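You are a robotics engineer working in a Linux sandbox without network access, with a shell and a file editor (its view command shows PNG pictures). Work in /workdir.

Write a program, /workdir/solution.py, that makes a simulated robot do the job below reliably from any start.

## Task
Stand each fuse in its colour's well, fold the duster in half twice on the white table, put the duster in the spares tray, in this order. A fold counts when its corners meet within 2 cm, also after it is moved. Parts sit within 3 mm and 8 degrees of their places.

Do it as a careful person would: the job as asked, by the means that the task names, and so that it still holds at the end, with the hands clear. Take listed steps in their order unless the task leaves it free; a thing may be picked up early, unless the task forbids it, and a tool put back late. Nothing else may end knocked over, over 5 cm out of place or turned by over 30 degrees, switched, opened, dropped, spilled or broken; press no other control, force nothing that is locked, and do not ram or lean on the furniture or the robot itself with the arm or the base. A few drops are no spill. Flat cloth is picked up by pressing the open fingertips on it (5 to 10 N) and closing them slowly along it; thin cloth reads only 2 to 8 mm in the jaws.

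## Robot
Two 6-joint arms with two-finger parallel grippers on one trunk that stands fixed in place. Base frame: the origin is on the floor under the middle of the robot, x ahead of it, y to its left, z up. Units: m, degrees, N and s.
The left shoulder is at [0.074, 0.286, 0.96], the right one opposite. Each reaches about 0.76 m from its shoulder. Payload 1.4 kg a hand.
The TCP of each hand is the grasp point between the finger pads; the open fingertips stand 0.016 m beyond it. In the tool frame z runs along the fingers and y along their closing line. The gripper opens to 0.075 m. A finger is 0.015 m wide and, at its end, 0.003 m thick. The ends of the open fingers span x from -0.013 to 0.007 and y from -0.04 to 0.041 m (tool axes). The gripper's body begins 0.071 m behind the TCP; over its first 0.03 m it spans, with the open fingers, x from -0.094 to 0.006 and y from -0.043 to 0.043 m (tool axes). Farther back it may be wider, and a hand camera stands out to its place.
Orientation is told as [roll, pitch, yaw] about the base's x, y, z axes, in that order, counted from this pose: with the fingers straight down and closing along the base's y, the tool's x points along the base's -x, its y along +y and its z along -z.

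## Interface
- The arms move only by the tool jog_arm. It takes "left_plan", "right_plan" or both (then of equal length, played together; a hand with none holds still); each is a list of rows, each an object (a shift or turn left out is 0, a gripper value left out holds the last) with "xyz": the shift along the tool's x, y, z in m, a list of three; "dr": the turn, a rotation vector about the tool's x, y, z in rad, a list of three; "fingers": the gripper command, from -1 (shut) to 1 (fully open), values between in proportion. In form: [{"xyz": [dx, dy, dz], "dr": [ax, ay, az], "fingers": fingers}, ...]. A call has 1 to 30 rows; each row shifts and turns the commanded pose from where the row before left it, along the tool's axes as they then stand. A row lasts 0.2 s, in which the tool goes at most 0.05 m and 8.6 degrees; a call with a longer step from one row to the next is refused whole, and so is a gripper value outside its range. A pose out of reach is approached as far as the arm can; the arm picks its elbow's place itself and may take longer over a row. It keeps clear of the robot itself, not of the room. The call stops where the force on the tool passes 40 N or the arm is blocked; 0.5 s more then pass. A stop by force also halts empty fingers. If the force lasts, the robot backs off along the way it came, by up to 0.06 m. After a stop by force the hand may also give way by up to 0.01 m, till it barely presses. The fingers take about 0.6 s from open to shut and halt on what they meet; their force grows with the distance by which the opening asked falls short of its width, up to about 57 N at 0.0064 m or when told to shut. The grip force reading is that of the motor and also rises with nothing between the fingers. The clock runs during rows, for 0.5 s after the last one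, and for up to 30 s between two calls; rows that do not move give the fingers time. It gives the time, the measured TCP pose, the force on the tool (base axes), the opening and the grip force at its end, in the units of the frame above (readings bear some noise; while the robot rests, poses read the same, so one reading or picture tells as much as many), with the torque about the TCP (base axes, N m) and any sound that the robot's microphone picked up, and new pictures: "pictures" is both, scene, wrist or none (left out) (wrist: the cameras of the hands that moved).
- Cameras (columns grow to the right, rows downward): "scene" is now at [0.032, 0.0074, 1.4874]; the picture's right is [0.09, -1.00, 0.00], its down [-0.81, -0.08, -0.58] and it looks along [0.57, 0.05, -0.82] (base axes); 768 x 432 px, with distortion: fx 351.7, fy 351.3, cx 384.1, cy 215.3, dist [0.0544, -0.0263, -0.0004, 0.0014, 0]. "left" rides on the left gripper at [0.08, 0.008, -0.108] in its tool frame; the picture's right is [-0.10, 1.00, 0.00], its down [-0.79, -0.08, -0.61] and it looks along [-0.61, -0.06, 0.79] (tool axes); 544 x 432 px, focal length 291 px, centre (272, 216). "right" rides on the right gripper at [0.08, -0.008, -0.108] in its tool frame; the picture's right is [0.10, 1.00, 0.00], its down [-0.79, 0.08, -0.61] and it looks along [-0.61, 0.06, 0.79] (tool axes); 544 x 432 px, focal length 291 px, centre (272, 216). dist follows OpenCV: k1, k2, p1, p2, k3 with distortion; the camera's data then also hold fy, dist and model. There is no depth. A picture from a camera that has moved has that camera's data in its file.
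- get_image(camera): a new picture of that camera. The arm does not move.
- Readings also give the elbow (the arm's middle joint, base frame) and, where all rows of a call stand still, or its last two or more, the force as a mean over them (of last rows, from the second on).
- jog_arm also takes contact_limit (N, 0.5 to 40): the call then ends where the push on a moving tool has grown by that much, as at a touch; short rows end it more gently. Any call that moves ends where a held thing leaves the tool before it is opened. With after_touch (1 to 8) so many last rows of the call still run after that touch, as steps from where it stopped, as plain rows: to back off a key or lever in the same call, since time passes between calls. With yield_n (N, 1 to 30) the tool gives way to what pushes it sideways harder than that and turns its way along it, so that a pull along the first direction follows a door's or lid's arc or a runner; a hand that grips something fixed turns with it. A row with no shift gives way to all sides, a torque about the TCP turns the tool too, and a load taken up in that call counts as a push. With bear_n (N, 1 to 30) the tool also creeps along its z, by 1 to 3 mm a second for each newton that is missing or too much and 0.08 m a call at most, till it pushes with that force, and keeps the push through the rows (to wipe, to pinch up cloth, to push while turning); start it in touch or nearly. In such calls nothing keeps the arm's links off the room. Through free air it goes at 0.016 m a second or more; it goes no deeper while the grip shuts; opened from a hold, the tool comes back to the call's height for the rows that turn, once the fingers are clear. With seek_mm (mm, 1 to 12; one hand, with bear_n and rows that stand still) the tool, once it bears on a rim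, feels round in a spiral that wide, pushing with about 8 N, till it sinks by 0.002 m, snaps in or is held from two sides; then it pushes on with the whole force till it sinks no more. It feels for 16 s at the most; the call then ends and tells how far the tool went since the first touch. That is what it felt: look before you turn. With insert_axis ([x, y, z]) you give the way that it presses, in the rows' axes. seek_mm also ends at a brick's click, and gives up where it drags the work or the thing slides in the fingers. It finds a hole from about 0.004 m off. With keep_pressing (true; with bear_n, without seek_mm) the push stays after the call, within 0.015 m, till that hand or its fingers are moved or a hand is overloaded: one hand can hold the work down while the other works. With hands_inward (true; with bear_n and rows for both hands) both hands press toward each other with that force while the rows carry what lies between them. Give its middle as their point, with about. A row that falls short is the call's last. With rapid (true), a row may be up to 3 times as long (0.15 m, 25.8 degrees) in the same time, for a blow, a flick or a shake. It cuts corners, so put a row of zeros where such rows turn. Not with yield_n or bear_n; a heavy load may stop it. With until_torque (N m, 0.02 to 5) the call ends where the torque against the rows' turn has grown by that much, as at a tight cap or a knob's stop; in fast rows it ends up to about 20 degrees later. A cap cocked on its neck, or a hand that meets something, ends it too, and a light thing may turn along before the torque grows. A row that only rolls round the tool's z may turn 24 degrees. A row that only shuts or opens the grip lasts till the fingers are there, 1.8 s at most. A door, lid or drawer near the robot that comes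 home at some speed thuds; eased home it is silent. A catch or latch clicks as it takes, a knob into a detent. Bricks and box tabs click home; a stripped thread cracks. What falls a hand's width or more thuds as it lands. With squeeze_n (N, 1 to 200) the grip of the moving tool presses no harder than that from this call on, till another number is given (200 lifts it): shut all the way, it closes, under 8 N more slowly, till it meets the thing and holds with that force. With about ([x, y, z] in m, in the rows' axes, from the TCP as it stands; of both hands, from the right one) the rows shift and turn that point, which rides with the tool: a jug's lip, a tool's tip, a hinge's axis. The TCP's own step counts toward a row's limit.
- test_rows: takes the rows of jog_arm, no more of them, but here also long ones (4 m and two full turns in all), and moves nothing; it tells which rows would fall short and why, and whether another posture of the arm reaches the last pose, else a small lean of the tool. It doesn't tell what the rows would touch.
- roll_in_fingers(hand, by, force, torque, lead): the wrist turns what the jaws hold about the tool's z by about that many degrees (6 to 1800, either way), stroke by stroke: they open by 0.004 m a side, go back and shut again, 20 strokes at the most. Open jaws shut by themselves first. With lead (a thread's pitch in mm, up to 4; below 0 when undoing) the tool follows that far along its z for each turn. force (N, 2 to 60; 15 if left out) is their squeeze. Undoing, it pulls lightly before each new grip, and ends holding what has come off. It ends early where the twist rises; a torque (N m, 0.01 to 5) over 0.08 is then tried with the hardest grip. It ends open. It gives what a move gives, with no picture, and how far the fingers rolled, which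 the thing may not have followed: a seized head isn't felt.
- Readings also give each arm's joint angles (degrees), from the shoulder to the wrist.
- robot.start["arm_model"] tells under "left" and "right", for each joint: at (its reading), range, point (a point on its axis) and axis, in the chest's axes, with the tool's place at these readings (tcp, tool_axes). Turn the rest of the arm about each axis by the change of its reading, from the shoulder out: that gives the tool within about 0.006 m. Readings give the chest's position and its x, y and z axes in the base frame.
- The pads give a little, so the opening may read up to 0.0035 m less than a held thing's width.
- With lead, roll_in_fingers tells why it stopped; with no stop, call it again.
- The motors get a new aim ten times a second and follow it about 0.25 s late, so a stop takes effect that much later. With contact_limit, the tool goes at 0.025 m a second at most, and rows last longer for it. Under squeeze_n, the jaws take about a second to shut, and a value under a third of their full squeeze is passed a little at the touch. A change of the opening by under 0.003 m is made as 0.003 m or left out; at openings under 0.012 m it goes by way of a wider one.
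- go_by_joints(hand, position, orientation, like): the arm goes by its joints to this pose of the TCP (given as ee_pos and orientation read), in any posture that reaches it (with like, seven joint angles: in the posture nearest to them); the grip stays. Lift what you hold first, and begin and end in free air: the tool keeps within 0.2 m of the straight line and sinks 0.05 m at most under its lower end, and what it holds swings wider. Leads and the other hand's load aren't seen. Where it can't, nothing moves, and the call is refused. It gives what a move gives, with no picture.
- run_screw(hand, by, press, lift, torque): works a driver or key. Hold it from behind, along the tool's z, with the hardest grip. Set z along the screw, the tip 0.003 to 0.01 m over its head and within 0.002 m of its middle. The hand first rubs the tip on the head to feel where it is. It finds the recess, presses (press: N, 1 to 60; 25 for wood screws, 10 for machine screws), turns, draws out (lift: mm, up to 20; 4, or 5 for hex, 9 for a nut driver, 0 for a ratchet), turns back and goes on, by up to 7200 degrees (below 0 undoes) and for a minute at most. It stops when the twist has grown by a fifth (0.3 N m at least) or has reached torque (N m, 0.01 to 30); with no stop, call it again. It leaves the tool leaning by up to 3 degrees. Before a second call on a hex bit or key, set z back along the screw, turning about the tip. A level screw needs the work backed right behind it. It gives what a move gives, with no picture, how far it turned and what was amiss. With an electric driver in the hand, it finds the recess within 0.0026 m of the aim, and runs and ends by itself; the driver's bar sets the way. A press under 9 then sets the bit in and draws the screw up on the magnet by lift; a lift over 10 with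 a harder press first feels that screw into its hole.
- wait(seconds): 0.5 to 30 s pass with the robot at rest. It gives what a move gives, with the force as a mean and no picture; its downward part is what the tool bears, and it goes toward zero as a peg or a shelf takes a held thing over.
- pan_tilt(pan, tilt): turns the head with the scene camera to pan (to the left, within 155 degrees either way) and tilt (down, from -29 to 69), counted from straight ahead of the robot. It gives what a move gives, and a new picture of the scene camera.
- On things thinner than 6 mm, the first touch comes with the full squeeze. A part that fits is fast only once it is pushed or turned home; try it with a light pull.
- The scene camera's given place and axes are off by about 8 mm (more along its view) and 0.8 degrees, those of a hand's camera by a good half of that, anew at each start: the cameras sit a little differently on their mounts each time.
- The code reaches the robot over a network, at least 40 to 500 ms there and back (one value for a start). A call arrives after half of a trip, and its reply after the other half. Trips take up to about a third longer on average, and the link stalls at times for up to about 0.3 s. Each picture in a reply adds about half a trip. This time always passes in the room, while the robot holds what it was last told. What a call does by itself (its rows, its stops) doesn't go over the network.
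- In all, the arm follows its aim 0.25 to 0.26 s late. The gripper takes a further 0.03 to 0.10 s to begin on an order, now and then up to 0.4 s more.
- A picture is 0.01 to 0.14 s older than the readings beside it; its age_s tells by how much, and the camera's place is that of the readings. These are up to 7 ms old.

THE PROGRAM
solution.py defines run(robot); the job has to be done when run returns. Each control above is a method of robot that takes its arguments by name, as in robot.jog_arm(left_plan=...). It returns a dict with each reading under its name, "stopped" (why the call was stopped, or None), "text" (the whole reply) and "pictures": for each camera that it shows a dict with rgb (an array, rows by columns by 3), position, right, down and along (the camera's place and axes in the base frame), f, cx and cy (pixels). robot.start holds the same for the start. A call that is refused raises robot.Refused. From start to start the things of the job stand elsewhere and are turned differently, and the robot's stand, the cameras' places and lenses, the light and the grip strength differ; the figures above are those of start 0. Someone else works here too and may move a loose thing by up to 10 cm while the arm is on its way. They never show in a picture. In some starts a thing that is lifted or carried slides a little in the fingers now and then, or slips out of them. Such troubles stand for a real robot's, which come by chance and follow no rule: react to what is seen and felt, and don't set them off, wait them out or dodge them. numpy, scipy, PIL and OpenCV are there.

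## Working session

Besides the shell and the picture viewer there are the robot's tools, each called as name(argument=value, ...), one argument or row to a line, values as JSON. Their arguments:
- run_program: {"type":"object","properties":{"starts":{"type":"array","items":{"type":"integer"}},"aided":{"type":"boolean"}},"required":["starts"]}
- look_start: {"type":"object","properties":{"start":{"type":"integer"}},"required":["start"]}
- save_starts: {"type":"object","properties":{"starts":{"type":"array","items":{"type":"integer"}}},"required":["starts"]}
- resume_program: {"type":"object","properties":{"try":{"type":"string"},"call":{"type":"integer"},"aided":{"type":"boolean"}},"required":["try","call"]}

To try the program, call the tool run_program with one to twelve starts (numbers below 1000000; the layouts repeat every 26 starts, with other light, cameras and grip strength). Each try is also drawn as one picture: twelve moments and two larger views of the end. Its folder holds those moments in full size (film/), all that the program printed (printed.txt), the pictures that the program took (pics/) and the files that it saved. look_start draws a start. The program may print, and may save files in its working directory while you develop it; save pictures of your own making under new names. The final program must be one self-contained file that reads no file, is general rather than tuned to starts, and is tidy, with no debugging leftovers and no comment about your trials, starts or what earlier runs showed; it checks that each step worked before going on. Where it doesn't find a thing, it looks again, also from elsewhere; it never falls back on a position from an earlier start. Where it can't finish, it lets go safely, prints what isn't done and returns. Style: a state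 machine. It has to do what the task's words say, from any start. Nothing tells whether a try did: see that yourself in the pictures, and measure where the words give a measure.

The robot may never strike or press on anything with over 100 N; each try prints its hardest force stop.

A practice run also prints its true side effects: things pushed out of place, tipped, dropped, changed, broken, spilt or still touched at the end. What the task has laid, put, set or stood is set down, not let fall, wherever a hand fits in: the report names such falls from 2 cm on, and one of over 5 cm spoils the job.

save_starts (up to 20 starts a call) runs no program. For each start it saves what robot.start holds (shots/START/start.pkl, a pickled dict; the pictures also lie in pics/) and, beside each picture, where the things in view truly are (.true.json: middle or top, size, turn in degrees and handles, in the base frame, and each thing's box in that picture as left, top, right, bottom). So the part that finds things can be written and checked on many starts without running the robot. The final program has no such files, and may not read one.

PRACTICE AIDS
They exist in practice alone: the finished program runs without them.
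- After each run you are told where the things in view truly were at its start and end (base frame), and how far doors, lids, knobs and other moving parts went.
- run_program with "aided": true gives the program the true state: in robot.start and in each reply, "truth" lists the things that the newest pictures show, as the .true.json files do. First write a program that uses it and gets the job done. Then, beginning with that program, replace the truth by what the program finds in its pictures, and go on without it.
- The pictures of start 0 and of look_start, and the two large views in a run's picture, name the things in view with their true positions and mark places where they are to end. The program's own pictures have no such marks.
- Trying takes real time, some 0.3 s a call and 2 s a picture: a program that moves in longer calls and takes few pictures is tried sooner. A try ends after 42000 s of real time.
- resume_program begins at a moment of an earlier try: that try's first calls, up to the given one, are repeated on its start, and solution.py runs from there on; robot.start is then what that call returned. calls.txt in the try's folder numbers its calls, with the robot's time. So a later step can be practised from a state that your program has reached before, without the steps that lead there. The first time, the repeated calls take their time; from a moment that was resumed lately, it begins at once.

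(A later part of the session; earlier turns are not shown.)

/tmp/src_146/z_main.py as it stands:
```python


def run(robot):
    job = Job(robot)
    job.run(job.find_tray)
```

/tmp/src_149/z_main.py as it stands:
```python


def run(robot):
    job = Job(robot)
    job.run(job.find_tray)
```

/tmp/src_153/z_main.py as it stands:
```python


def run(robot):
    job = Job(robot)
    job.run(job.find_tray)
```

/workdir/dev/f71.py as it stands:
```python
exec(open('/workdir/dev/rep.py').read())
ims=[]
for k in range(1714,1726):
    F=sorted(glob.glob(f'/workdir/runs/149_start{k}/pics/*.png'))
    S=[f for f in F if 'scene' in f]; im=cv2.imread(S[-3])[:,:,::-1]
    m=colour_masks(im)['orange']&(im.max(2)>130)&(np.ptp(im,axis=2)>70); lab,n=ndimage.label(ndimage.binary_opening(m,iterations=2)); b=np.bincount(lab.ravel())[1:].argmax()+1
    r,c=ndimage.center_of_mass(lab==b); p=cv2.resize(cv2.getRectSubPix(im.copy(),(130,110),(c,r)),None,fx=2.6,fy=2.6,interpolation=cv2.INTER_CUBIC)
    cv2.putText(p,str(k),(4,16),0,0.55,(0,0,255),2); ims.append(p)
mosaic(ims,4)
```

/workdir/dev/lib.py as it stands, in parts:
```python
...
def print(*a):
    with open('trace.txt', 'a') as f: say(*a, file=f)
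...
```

```bash
cd /workdir; R=$(ls runs | tail -1); grep "in hand\|lowered\|pushed\|survey " runs/$R/trace.txt | cut -c1-110 | head -30; python dev/build.py final; cmp solution.py /tmp/solution_153.py
```

```text
in hand 0.3955 [0 0 0] [0 0 0]
  lowered [0.1241 -0.5506 17.6781] (-2.5, 1.4, 11.3)
in hand 0.3198 [0 0 0] [0 0 0]
  lowered [-0.7239 0.5932 16.8296] (-3.1, -0.1, 12.5)
in hand 0.8096 [-0.0076 -0 0.0054] [0.081 -5.8709 -0.0106]
  lowered [0.7832 -0.8122 -3.283] (0.3, -1.3, -0.1)
survey {'yellow'} {white: [0.3183 -0.4207 0.7703], blue: [0.3361 -0.4677 0.7703], green: [0.304 -0.3307 0.7703
2043 lines
```

run_program(
  starts=[1726,1727,1728,1729,1730,1731,1732,1733,1734,1735,1736,1737],
)

```text
start 1726: the program ran to its end; ended at 568 s after 298 calls; force stops 0; side effects: none; picture: runs/154_start1726/film.png
truly, at the start (base frame, m): green spare fuse middle [0.333, -0.297, 0.769], turned -60.0 degrees; red spare fuse middle [0.296, -0.118, 0.769], turned -77.0 degrees; blue spare fuse middle [0.362, -0.415, 0.769], turned -109.0 degrees; yellow spare fuse middle [0.31, -0.249, 0.769], turned -71.0 degrees; white spare fuse middle [0.34, -0.364, 0.769], turned -54.0 degrees; duster middle [0.413, 0.233, 0.762], its own corners [[0.342, 0.309, 0.741], [0.342, 0.179, 0.768], [0.41, 0.129, 0.741], [0.502, 0.366, 0.741]], 29% lying open; white table top [0.501, 0.037, 0.74], turned -75.0 degrees; spares tray top [0.577, -0.254, 0.744], turned -75.0 degrees; spares tray middle [0.547, -0.262, 0.755], turned -75.0 degrees
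truly, at the end (base frame, m): green spare fuse middle [0.397, -0.197, 0.773], turned -29.0 degrees; red spare fuse middle [0.411, -0.246, 0.773], turned -77.0 degrees; blue spare fuse middle [0.424, -0.296, 0.773], turned -79.0 degrees; yellow spare fuse middle [0.439, -0.345, 0.773], turned -71.0 degrees; white spare fuse middle [0.451, -0.394, 0.773], turned -54.0 degrees; duster middle [0.575, -0.269, 0.749], its own corners [[0.487, -0.184, 0.747], [0.483, -0.186, 0.748], [0.483, -0.189, 0.752], [0.486, -0.184, 0.745]], 26% lying open; white table top [0.501, 0.037, 0.74], turned -75.0 degrees; spares tray top [0.577, -0.254, 0.744], turned -75.0 degrees; spares tray middle [0.547, -0.262, 0.755], turned -75.0 degrees
The job is done.

start 1727: the program ran to its end; ended at 465 s after 265 calls; force stops 0; side effects: none; picture: runs/154_start1727/film.png
truly, at the start (base frame, m): green spare fuse middle [0.34, -0.308, 0.769], turned -90.0 degrees; red spare fuse middle [0.375, -0.114, 0.769], turned -90.0 degrees; blue spare fuse middle [0.396, -0.472, 0.769], turned -76.0 degrees; yellow spare fuse middle [0.33, -0.229, 0.769], turned -88.0 degrees; white spare fuse middle [0.348, -0.383, 0.769], turned -77.0 degrees; duster middle [0.446, 0.207, 0.762], its own corners [[0.376, 0.285, 0.741], [0.373, 0.155, 0.768], [0.44, 0.104, 0.741], [0.538, 0.338, 0.741]], 29% lying open; white table top [0.529, 0.009, 0.74], turned -76.0 degrees; spares tray top [0.597, -0.283, 0.744], turned -76.0 degrees; spares tray middle [0.567, -0.291, 0.755], turned -76.0 degrees
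truly, at the end (base frame, m): green spare fuse middle [0.419, -0.223, 0.773], turned -90.0 degrees; red spare fuse middle [0.431, -0.272, 0.773], turned -90.0 degrees; blue spare fuse middle [0.444, -0.322, 0.773], turned -77.0 degrees; yellow spare fuse middle [0.456, -0.371, 0.773], turned -88.0 degrees; white spare fuse middle [0.468, -0.42, 0.773], turned -77.0 degrees; duster middle [0.595, -0.297, 0.748], its own corners [[0.505, -0.215, 0.747], [0.503, -0.215, 0.748], [0.503, -0.218, 0.76], [0.504, -0.215, 0.745]], 25% lying open; white table top [0.529, 0.009, 0.74], turned -76.0 degrees; spares tray top [0.597, -0.283, 0.744], turned -76.0 degrees; spares tray middle [0.567, -0.291, 0.755], turned -76.0 degrees
The job is done.

start 1728: the program ran to its end; ended at 551 s after 285 calls; force stops 0; side effects: none; picture: runs/154_start1728/film.png
truly, at the start (base frame, m): green spare fuse middle [0.278, -0.248, 0.769], turned -93.0 degrees; red spare fuse middle [0.289, -0.133, 0.769], turned -97.0 degrees; blue spare fuse middle [0.327, -0.425, 0.769], turned -71.0 degrees; yellow spare fuse middle [0.294, -0.201, 0.769], turned -89.0 degrees; white spare fuse middle [0.289, -0.311, 0.769], turned -88.0 degrees; duster middle [0.431, 0.251, 0.762], its own corners [[0.367, 0.334, 0.741], [0.355, 0.205, 0.768], [0.417, 0.148, 0.741], [0.533, 0.374, 0.741]], 29% lying open; white table top [0.499, 0.047, 0.74], turned -80.0 degrees; spares tray top [0.545, -0.249, 0.744], turned -80.0 degrees; spares tray middle [0.514, -0.254, 0.755], turned -80.0 degrees
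truly, at the end (base frame, m): green spare fuse middle [0.373, -0.175, 0.773], turned -133.0 degrees; red spare fuse middle [0.381, -0.226, 0.773], turned -127.0 degrees; blue spare fuse middle [0.389, -0.276, 0.773], turned -70.0 degrees; yellow spare fuse middle [0.397, -0.326, 0.773], turned -109.0 degrees; white spare fuse middle [0.406, -0.377, 0.773], turned -117.0 degrees; duster middle [0.541, -0.265, 0.75], its own corners [[0.446, -0.178, 0.756], [0.461, -0.192, 0.749], [0.454, -0.197, 0.757], [0.445, -0.176, 0.751]], 26% lying open; white table top [0.499, 0.047, 0.74], turned -80.0 degrees; spares tray top [0.545, -0.249, 0.744], turned -80.0 degrees; spares tray middle [0.514, -0.254, 0.755], turned -80.0 degrees
The job is done.

start 1729: the program ran to its end; ended at 545 s after 295 calls; force stops 0; side effects: none; picture: runs/154_start1729/film.png
truly, at the start (base frame, m): green spare fuse middle [0.347, -0.313, 0.769], turned -78.0 degrees; red spare fuse middle [0.381, -0.116, 0.769], turned -55.0 degrees; blue spare fuse middle [0.384, -0.422, 0.769], turned -68.0 degrees; yellow spare fuse middle [0.3, -0.123, 0.769], turned -52.0 degrees; white spare fuse middle [0.33, -0.269, 0.769], turned -44.0 degrees; duster middle [0.439, 0.206, 0.762], its own corners [[0.367, 0.283, 0.741], [0.368, 0.153, 0.768], [0.435, 0.103, 0.741], [0.528, 0.339, 0.741]], 29% lying open; white table top [0.527, 0.011, 0.74], turned -75.0 degrees; spares tray top [0.603, -0.28, 0.744], turned -75.0 degrees; spares tray middle [0.573, -0.288, 0.755], turned -75.0 degrees
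truly, at the end (base frame, m): green spare fuse middle [0.423, -0.223, 0.773], turned -39.0 degrees; red spare fuse middle [0.436, -0.272, 0.773], turned -47.0 degrees; blue spare fuse middle [0.45, -0.322, 0.773], turned -68.0 degrees; yellow spare fuse middle [0.464, -0.371, 0.773], turned -50.0 degrees; white spare fuse middle [0.477, -0.42, 0.773], turned -44.0 degrees; duster middle [0.596, -0.291, 0.749], its own corners [[0.522, -0.193, 0.747], [0.52, -0.194, 0.748], [0.518, -0.195, 0.75], [0.521, -0.193, 0.745]], 25% lying open; white table top [0.527, 0.011, 0.74], turned -75.0 degrees; spares tray top [0.603, -0.28, 0.744], turned -75.0 degrees; spares tray middle [0.573, -0.288, 0.755], turned -75.0 degrees
The job is done.

start 1730: the program ran to its end; ended at 541 s after 287 calls; force stops 0; side effects: none; picture: runs/154_start1730/film.png
truly, at the start (base frame, m): green spare fuse middle [0.334, -0.312, 0.769], turned -83.0 degrees; red spare fuse middle [0.346, -0.11, 0.769], turned -68.0 degrees; blue spare fuse middle [0.347, -0.473, 0.769], turned -62.0 degrees; yellow spare fuse middle [0.302, -0.183, 0.769], turned -58.0 degrees; white spare fuse middle [0.328, -0.248, 0.769], turned -64.0 degrees; duster middle [0.449, 0.201, 0.762], its own corners [[0.383, 0.283, 0.741], [0.373, 0.154, 0.768], [0.437, 0.098, 0.741], [0.548, 0.327, 0.741]], 29% lying open; white table top [0.521, -0.001, 0.74], turned -79.0 degrees; spares tray top [0.574, -0.296, 0.744], turned -79.0 degrees; spares tray middle [0.543, -0.302, 0.755], turned -79.0 degrees
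truly, at the end (base frame, m): green spare fuse middle [0.399, -0.226, 0.773], turned -86.0 degrees; red spare fuse middle [0.408, -0.275, 0.773], turned -68.0 degrees; blue spare fuse middle [0.418, -0.327, 0.773], turned -62.0 degrees; yellow spare fuse middle [0.428, -0.376, 0.773], turned -58.0 degrees; white spare fuse middle [0.437, -0.426, 0.773], turned -68.0 degrees; duster middle [0.57, -0.305, 0.749], its own corners [[0.487, -0.218, 0.747], [0.48, -0.22, 0.747], [0.478, -0.222, 0.75], [0.487, -0.22, 0.745]], 26% lying open; white table top [0.521, -0.001, 0.74], turned -79.0 degrees; spares tray top [0.574, -0.296, 0.744], turned -79.0 degrees; spares tray middle [0.543, -0.302, 0.755], turned -79.0 degrees
The job is done.

start 1731: the program ran to its end; ended at 625 s after 309 calls; force stops 0; side effects: none; picture: runs/154_start1731/film.png
truly, at the start (base frame, m): green spare fuse middle [0.32, -0.288, 0.769], turned -56.0 degrees; red spare fuse middle [0.3, -0.082, 0.769], turned -102.0 degrees; blue spare fuse middle [0.361, -0.422, 0.769], turned -104.0 degrees; yellow spare fuse middle [0.318, -0.231, 0.769], turned -62.0 degrees; white spare fuse middle [0.347, -0.367, 0.769], turned -88.0 degrees; duster middle [0.415, 0.23, 0.762], its own corners [[0.344, 0.307, 0.741], [0.344, 0.177, 0.768], [0.411, 0.127, 0.741], [0.504, 0.363, 0.741]], 29% lying open; white table top [0.503, 0.034, 0.74], turned -75.0 degrees; spares tray top [0.578, -0.256, 0.744], turned -75.0 degrees; spares tray middle [0.548, -0.264, 0.755], turned -75.0 degrees
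truly, at the end (base frame, m): green spare fuse middle [0.398, -0.199, 0.773], turned -56.0 degrees; red spare fuse middle [0.412, -0.249, 0.773], turned -103.0 degrees; blue spare fuse middle [0.425, -0.298, 0.773], turned -104.0 degrees; yellow spare fuse middle [0.438, -0.347, 0.773], turned -62.0 degrees; white spare fuse middle [0.452, -0.397, 0.773], turned -89.0 degrees; duster middle [0.575, -0.269, 0.748], its own corners [[0.489, -0.181, 0.747], [0.492, -0.178, 0.748], [0.486, -0.186, 0.753], [0.488, -0.182, 0.745]], 26% lying open; white table top [0.503, 0.034, 0.74], turned -75.0 degrees; spares tray top [0.578, -0.256, 0.744], turned -75.0 degrees; spares tray middle [0.548, -0.264, 0.755], turned -75.0 degrees
The job is done.

start 1732: the program ran to its end; ended at 573 s after 286 calls; force stops 0; side effects: none; picture: runs/154_start1732/film.png
truly, at the start (base frame, m): green spare fuse middle [0.306, -0.284, 0.769], turned -70.0 degrees; red spare fuse middle [0.279, -0.124, 0.769], turned -102.0 degrees; blue spare fuse middle [0.499, -0.452, 0.769], turned -71.0 degrees; yellow spare fuse middle [0.332, -0.216, 0.769], turned -81.0 degrees; white spare fuse middle [0.342, -0.345, 0.769], turned -86.0 degrees; duster middle [0.42, 0.24, 0.762], its own corners [[0.349, 0.317, 0.741], [0.347, 0.187, 0.768], [0.414, 0.136, 0.741], [0.51, 0.371, 0.741]], 29% lying open; white table top [0.505, 0.043, 0.74], turned -75.0 degrees; spares tray top [0.576, -0.249, 0.744], turned -75.0 degrees; spares tray middle [0.546, -0.257, 0.755], turned -75.0 degrees
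truly, at the end (base frame, m): green spare fuse middle [0.397, -0.189, 0.773], turned -70.0 degrees; red spare fuse middle [0.411, -0.238, 0.773], turned -141.0 degrees; blue spare fuse middle [0.424, -0.289, 0.773], turned -71.0 degrees; yellow spare fuse middle [0.436, -0.339, 0.773], turned -82.0 degrees; white spare fuse middle [0.448, -0.388, 0.773], turned -86.0 degrees; duster middle [0.575, -0.261, 0.749], its own corners [[0.485, -0.176, 0.746], [0.485, -0.176, 0.747], [0.483, -0.177, 0.75], [0.484, -0.18, 0.745]], 25% lying open; white table top [0.505, 0.043, 0.74], turned -75.0 degrees; spares tray top [0.576, -0.249, 0.744], turned -75.0 degrees; spares tray middle [0.546, -0.257, 0.755], turned -75.0 degrees
The job is done.

start 1733: the program ran to its end; ended at 515 s after 280 calls; force stops 0; side effects: none; picture: runs/154_start1733/film.png
truly, at the start (base frame, m): green spare fuse middle [0.344, -0.306, 0.769], turned -85.0 degrees; red spare fuse middle [0.368, -0.11, 0.769], turned -98.0 degrees; blue spare fuse middle [0.382, -0.433, 0.769], turned -71.0 degrees; yellow spare fuse middle [0.324, -0.259, 0.769], turned -60.0 degrees; white spare fuse middle [0.365, -0.375, 0.769], turned -80.0 degrees; duster middle [0.441, 0.207, 0.762], its own corners [[0.371, 0.285, 0.741], [0.369, 0.155, 0.768], [0.436, 0.104, 0.741], [0.532, 0.338, 0.741]], 29% lying open; white table top [0.526, 0.01, 0.74], turned -76.0 degrees; spares tray top [0.597, -0.282, 0.744], turned -76.0 degrees; spares tray middle [0.567, -0.29, 0.755], turned -76.0 degrees
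truly, at the end (base frame, m): green spare fuse middle [0.418, -0.222, 0.773], turned -56.0 degrees; red spare fuse middle [0.43, -0.271, 0.773], turned -98.0 degrees; blue spare fuse middle [0.443, -0.322, 0.773], turned -72.0 degrees; yellow spare fuse middle [0.456, -0.371, 0.773], turned -60.0 degrees; white spare fuse middle [0.469, -0.42, 0.773], turned -80.0 degrees; duster middle [0.592, -0.293, 0.75], its own corners [[0.522, -0.192, 0.746], [0.518, -0.198, 0.747], [0.517, -0.194, 0.75], [0.517, -0.196, 0.745]], 25% lying open; white table top [0.526, 0.01, 0.74], turned -76.0 degrees; spares tray top [0.597, -0.282, 0.744], turned -76.0 degrees; spares tray middle [0.567, -0.29, 0.755], turned -76.0 degrees
The job is done.

start 1734: the program ran to its end; ended at 499 s after 258 calls; force stops 0; side effects: none; picture: runs/154_start1734/film.png
truly, at the start (base frame, m): green spare fuse middle [0.299, -0.283, 0.769], turned -80.0 degrees; red spare fuse middle [0.252, -0.119, 0.769], turned -88.0 degrees; blue spare fuse middle [0.326, -0.393, 0.769], turned -78.0 degrees; yellow spare fuse middle [0.278, -0.201, 0.769], turned -99.0 degrees; white spare fuse middle [0.311, -0.342, 0.769], turned -83.0 degrees; duster middle [0.422, 0.238, 0.762], its own corners [[0.356, 0.319, 0.741], [0.347, 0.189, 0.768], [0.411, 0.135, 0.741], [0.52, 0.364, 0.741]], 29% lying open; white table top [0.496, 0.036, 0.74], turned -79.0 degrees; spares tray top [0.551, -0.259, 0.744], turned -79.0 degrees; spares tray middle [0.521, -0.265, 0.755], turned -79.0 degrees
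truly, at the end (base frame, m): green spare fuse middle [0.377, -0.19, 0.773], turned -81.0 degrees; red spare fuse middle [0.386, -0.24, 0.773], turned -138.0 degrees; blue spare fuse middle [0.397, -0.29, 0.773], turned -38.0 degrees; yellow spare fuse middle [0.406, -0.34, 0.773], turned -129.0 degrees; white spare fuse middle [0.416, -0.391, 0.773], turned -83.0 degrees; duster middle [0.548, -0.266, 0.749], its own corners [[0.453, -0.191, 0.747], [0.451, -0.189, 0.748], [0.448, -0.192, 0.755], [0.454, -0.191, 0.745]], 26% lying open; white table top [0.496, 0.036, 0.74], turned -79.0 degrees; spares tray top [0.551, -0.259, 0.744], turned -79.0 degrees; spares tray middle [0.521, -0.265, 0.755], turned -79.0 degrees
The job is done.

start 1735: the program ran to its end; ended at 468 s after 264 calls; force stops 0; side effects: none; picture: runs/154_start1735/film.png
truly, at the start (base frame, m): green spare fuse middle [0.291, -0.306, 0.769], turned -87.0 degrees; red spare fuse middle [0.353, -0.138, 0.769], turned -96.0 degrees; blue spare fuse middle [0.422, -0.507, 0.769], turned -84.0 degrees; yellow spare fuse middle [0.283, -0.181, 0.769], turned -100.0 degrees; white spare fuse middle [0.318, -0.396, 0.769], turned -75.0 degrees; duster middle [0.466, 0.179, 0.762], its own corners [[0.406, 0.265, 0.741], [0.388, 0.136, 0.768], [0.448, 0.077, 0.741], [0.573, 0.298, 0.741]], 29% lying open; white table top [0.525, -0.028, 0.74], turned -83.0 degrees; spares tray top [0.558, -0.326, 0.744], turned -83.0 degrees; spares tray middle [0.528, -0.33, 0.755], turned -83.0 degrees
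truly, at the end (base frame, m): green spare fuse middle [0.388, -0.244, 0.773], turned -88.0 degrees; red spare fuse middle [0.395, -0.295, 0.773], turned -96.0 degrees; blue spare fuse middle [0.402, -0.346, 0.773], turned -85.0 degrees; yellow spare fuse middle [0.409, -0.396, 0.773], turned -94.0 degrees; white spare fuse middle [0.414, -0.447, 0.773], turned -74.0 degrees; duster middle [0.552, -0.337, 0.751], its own corners [[0.489, -0.239, 0.747], [0.491, -0.226, 0.746], [0.49, -0.23, 0.753], [0.486, -0.236, 0.745]], 25% lying open; white table top [0.525, -0.028, 0.74], turned -83.0 degrees; spares tray top [0.558, -0.326, 0.744], turned -83.0 degrees; spares tray middle [0.528, -0.33, 0.755], turned -83.0 degrees
The job is done.

start 1736: the program ran to its end; ended at 586 s after 263 calls; force stops 0; side effects: none; picture: runs/154_start1736/film.png
truly, at the start (base frame, m): green spare fuse middle [0.308, -0.295, 0.769], turned -72.0 degrees; red spare fuse middle [0.418, -0.094, 0.769], turned -107.0 degrees; blue spare fuse middle [0.345, -0.399, 0.769], turned -73.0 degrees; yellow spare fuse middle [0.317, -0.187, 0.769], turned -72.0 degrees; white spare fuse middle [0.325, -0.34, 0.769], turned -91.0 degrees; duster middle [0.437, 0.219, 0.762], its own corners [[0.37, 0.3, 0.741], [0.363, 0.17, 0.768], [0.428, 0.116, 0.741], [0.533, 0.347, 0.741]], 29% lying open; white table top [0.515, 0.019, 0.74], turned -78.0 degrees; spares tray top [0.575, -0.275, 0.744], turned -78.0 degrees; spares tray middle [0.545, -0.281, 0.755], turned -78.0 degrees
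truly, at the end (base frame, m): green spare fuse middle [0.399, -0.208, 0.773], turned -72.0 degrees; red spare fuse middle [0.41, -0.259, 0.773], turned -108.0 degrees; blue spare fuse middle [0.42, -0.308, 0.773], turned -73.0 degrees; yellow spare fuse middle [0.431, -0.359, 0.773], turned -72.0 degrees; white spare fuse middle [0.442, -0.408, 0.773], turned -51.0 degrees; duster middle [0.57, -0.282, 0.749], its own corners [[0.477, -0.201, 0.747], [0.482, -0.198, 0.747], [0.482, -0.2, 0.755], [0.478, -0.205, 0.745]], 26% lying open; white table top [0.515, 0.019, 0.74], turned -78.0 degrees; spares tray top [0.575, -0.275, 0.744], turned -78.0 degrees; spares tray middle [0.545, -0.281, 0.755], turned -78.0 degrees
The job is done.

start 1737: the program ran to its end; ended at 514 s after 259 calls; force stops 0; side effects: none; picture: runs/154_start1737/film.png
truly, at the start (base frame, m): green spare fuse middle [0.276, -0.317, 0.769], turned -78.0 degrees; red spare fuse middle [0.289, -0.129, 0.769], turned -100.0 degrees; blue spare fuse middle [0.366, -0.522, 0.769], turned -104.0 degrees; yellow spare fuse middle [0.236, -0.159, 0.769], turned -85.0 degrees; white spare fuse middle [0.256, -0.412, 0.769], turned -71.0 degrees; duster middle [0.447, 0.17, 0.762], its own corners [[0.39, 0.258, 0.741], [0.367, 0.13, 0.768], [0.424, 0.069, 0.741], [0.558, 0.284, 0.741]], 29% lying open; white table top [0.497, -0.039, 0.74], turned -85.0 degrees; spares tray top [0.519, -0.338, 0.744], turned -85.0 degrees; spares tray middle [0.488, -0.341, 0.755], turned -85.0 degrees
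truly, at the end (base frame, m): green spare fuse middle [0.352, -0.249, 0.773], turned -129.0 degrees; red spare fuse middle [0.357, -0.301, 0.773], turned -129.0 degrees; blue spare fuse middle [0.361, -0.352, 0.773], turned -105.0 degrees; yellow spare fuse middle [0.365, -0.402, 0.773], turned -155.0 degrees; white spare fuse middle [0.37, -0.454, 0.773], turned -132.0 degrees; duster middle [0.516, -0.342, 0.749], its own corners [[0.42, -0.263, 0.747], [0.421, -0.26, 0.748], [0.421, -0.265, 0.75], [0.421, -0.265, 0.745]], 25% lying open; white table top [0.497, -0.039, 0.74], turned -85.0 degrees; spares tray top [0.519, -0.338, 0.744], turned -85.0 degrees; spares tray middle [0.488, -0.341, 0.755], turned -85.0 degrees
The job is done.
```

```bash
cd /workdir && cmp solution.py /tmp/solution_153.py && python - <<'EOF'
import numpy as np, itertools, glob, cv2
C={1726:[[.487,-.184,.747],[.483,-.186,.748],[.483,-.189,.752],[.486,-.184,.745]],1727:[[.505,-.215,.747],[.503,-.215,.748],[.503,-.218,.76],[.504,-.215,.745]],1728:[[.446,-.178,.756],[.461,-.192,.749],[.454,-.197,.757],[.445,-.176,.751]],1729:[[.522,-.193,.747],[.52,-.194,.748],[.518,-.195,.75],[.521,-.193,.745]],1730:[[.487,-.218,.747],[.48,-.22,.747],[.478,-.222,.75],[.487,-.22,.745]],1731:[[.489,-.181,.747],[.492,-.178,.748],[.486,-.186,.753],[.488,-.182,.745]],1732:[[.485,-.176,.746],[.485,-.176,.747],[.483,-.177,.75],[.484,-.18,.745]],1733:[[.522,-.192,.746],[.518,-.198,.747],[.517,-.194,.75],[.517,-.196,.745]],1734:[[.453,-.191,.747],[.451,-.189,.748],[.448,-.192,.755],[.454,-.191,.745]],1735:[[.489,-.239,.747],[.491,-.226,.746],[.49,-.23,.753],[.486,-.236,.745]],1736:[[.477,-.201,.747],[.482,-.198,.747],[.482,-.2,.755],[.478,-.205,.745]],1737:[[.42,-.263,.747],[.421,-.26,.748],[.421,-.265,.75],[.421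,-.265,.745]]}
for k,c in C.items():
    F=sorted(glob.glob(f'runs/154_start{k}/pics/*.png'))
    print(k,round(1e3*max(np.linalg.norm(np.subtract(p,q)) for p,q in itertools.combinations(c,2)),1),''.join(f.split('_')[-1][0] for f in F)[17:])
F=sorted(glob.glob('runs/154_start1728/pics/*scene.png'))[-6:]
ims=[cv2.resize(cv2.imread(f)[90:320,190:600],None,fx=1.6,fy=1.6,interpolation=cv2.INTER_CUBIC) for f in F]
cv2.imwrite('/tmp/b.png',np.vstack([np.hstack(ims[i:i+2]) for i in (0,2,4)]))
EOF
sed -i 's/range(1714,1726)/range(1726,1738)/; s/149_start/154_start/' dev/f71.py && python dev/f71.py
```

```text
1726 9.1 srrsrrrsrrsrrrsrrsslrsslrsssslrsslrlrrsrlsrss
1727 15.3 srrsrrsrrrsrrsrrsslrsslrslrlrsslrlrrsrlsrss
1728 23.6 srrsrrsrrsrrsrrsslrsslrsslrsslrsslrsslrlrrsrlsrss
1729 6.2 srrsrrrsrrrsrrsrrsslrsslrslrsslrlrrsrlsrss
1730 10.5 srrrsrrsrrsrrsrrsslrsssslrsslrsslrlrrsrlsrss
1731 11.2 srrrsrrsrrrsrrsrrrrsslrsssslrsslrsslrlrsslrlrrsrlsrss
1732 5.9 srrsrrsrrsrrsrrrsslrsslrslrsslrlrrsrlsrss
1733 7.3 srrsrrrsrrsrrsrrsslrsslrslrsslrlrrsrlsrss
1734 11.7 srrsrrsrrsrrsrrsslrsslrslrsslrlrrsrlsrss
1735 13.2 srrsrrsrrsrrsrrsslrsslrslrsslrlrrsrlsrss
1736 11.9 srrsrrsrrsrrsrrsslrsslrslrsslrlrrsrlsrss
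1737 5.8 srrsrrsrrsrrrsrrsslrsslrslrsslrlrrsrlsrss
```

View /tmp/b.png

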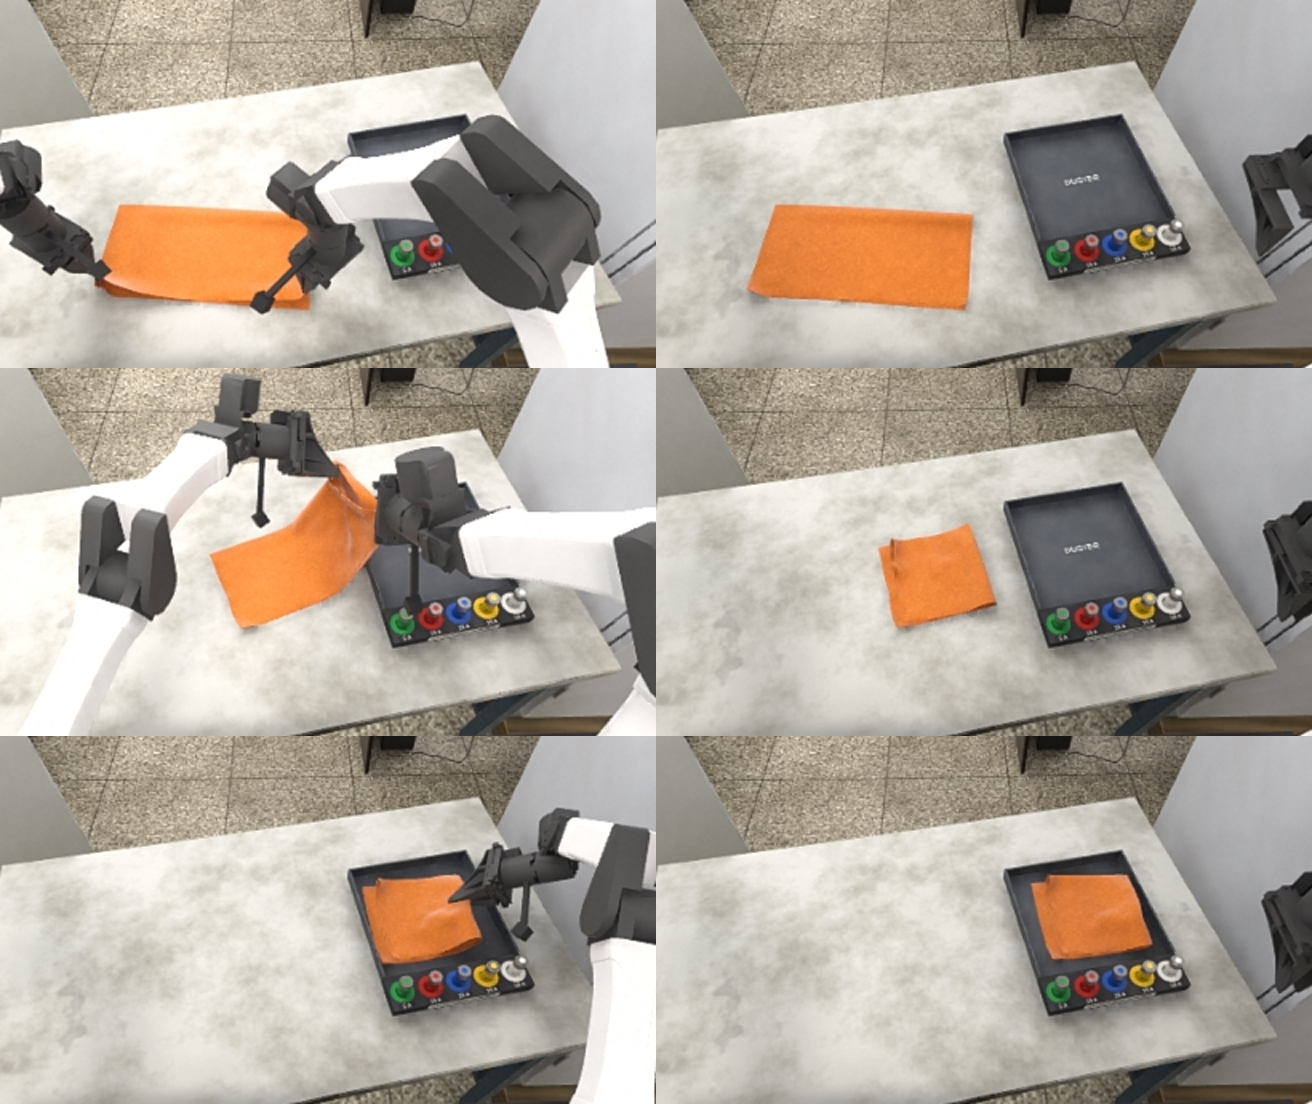

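View /tmp/a.png

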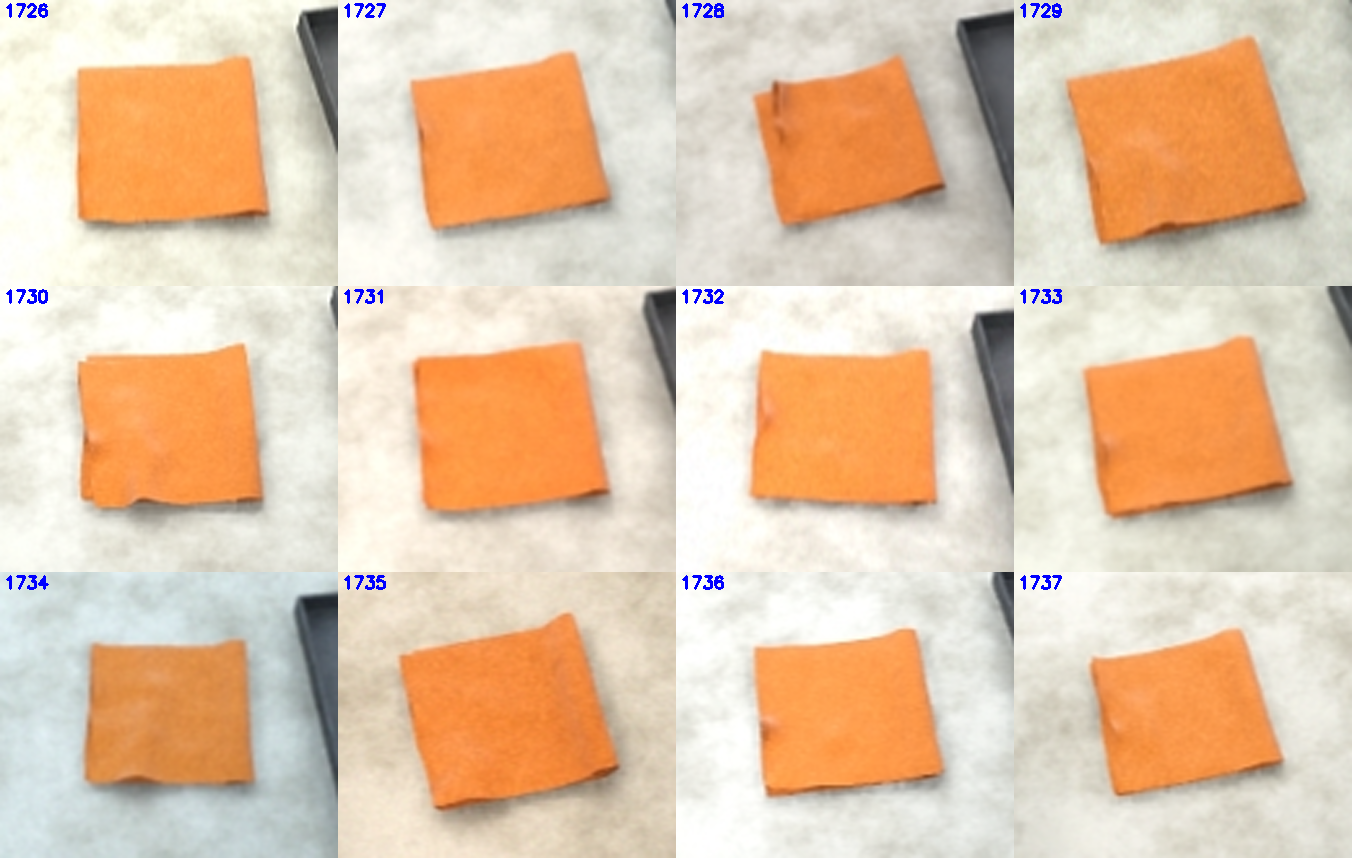

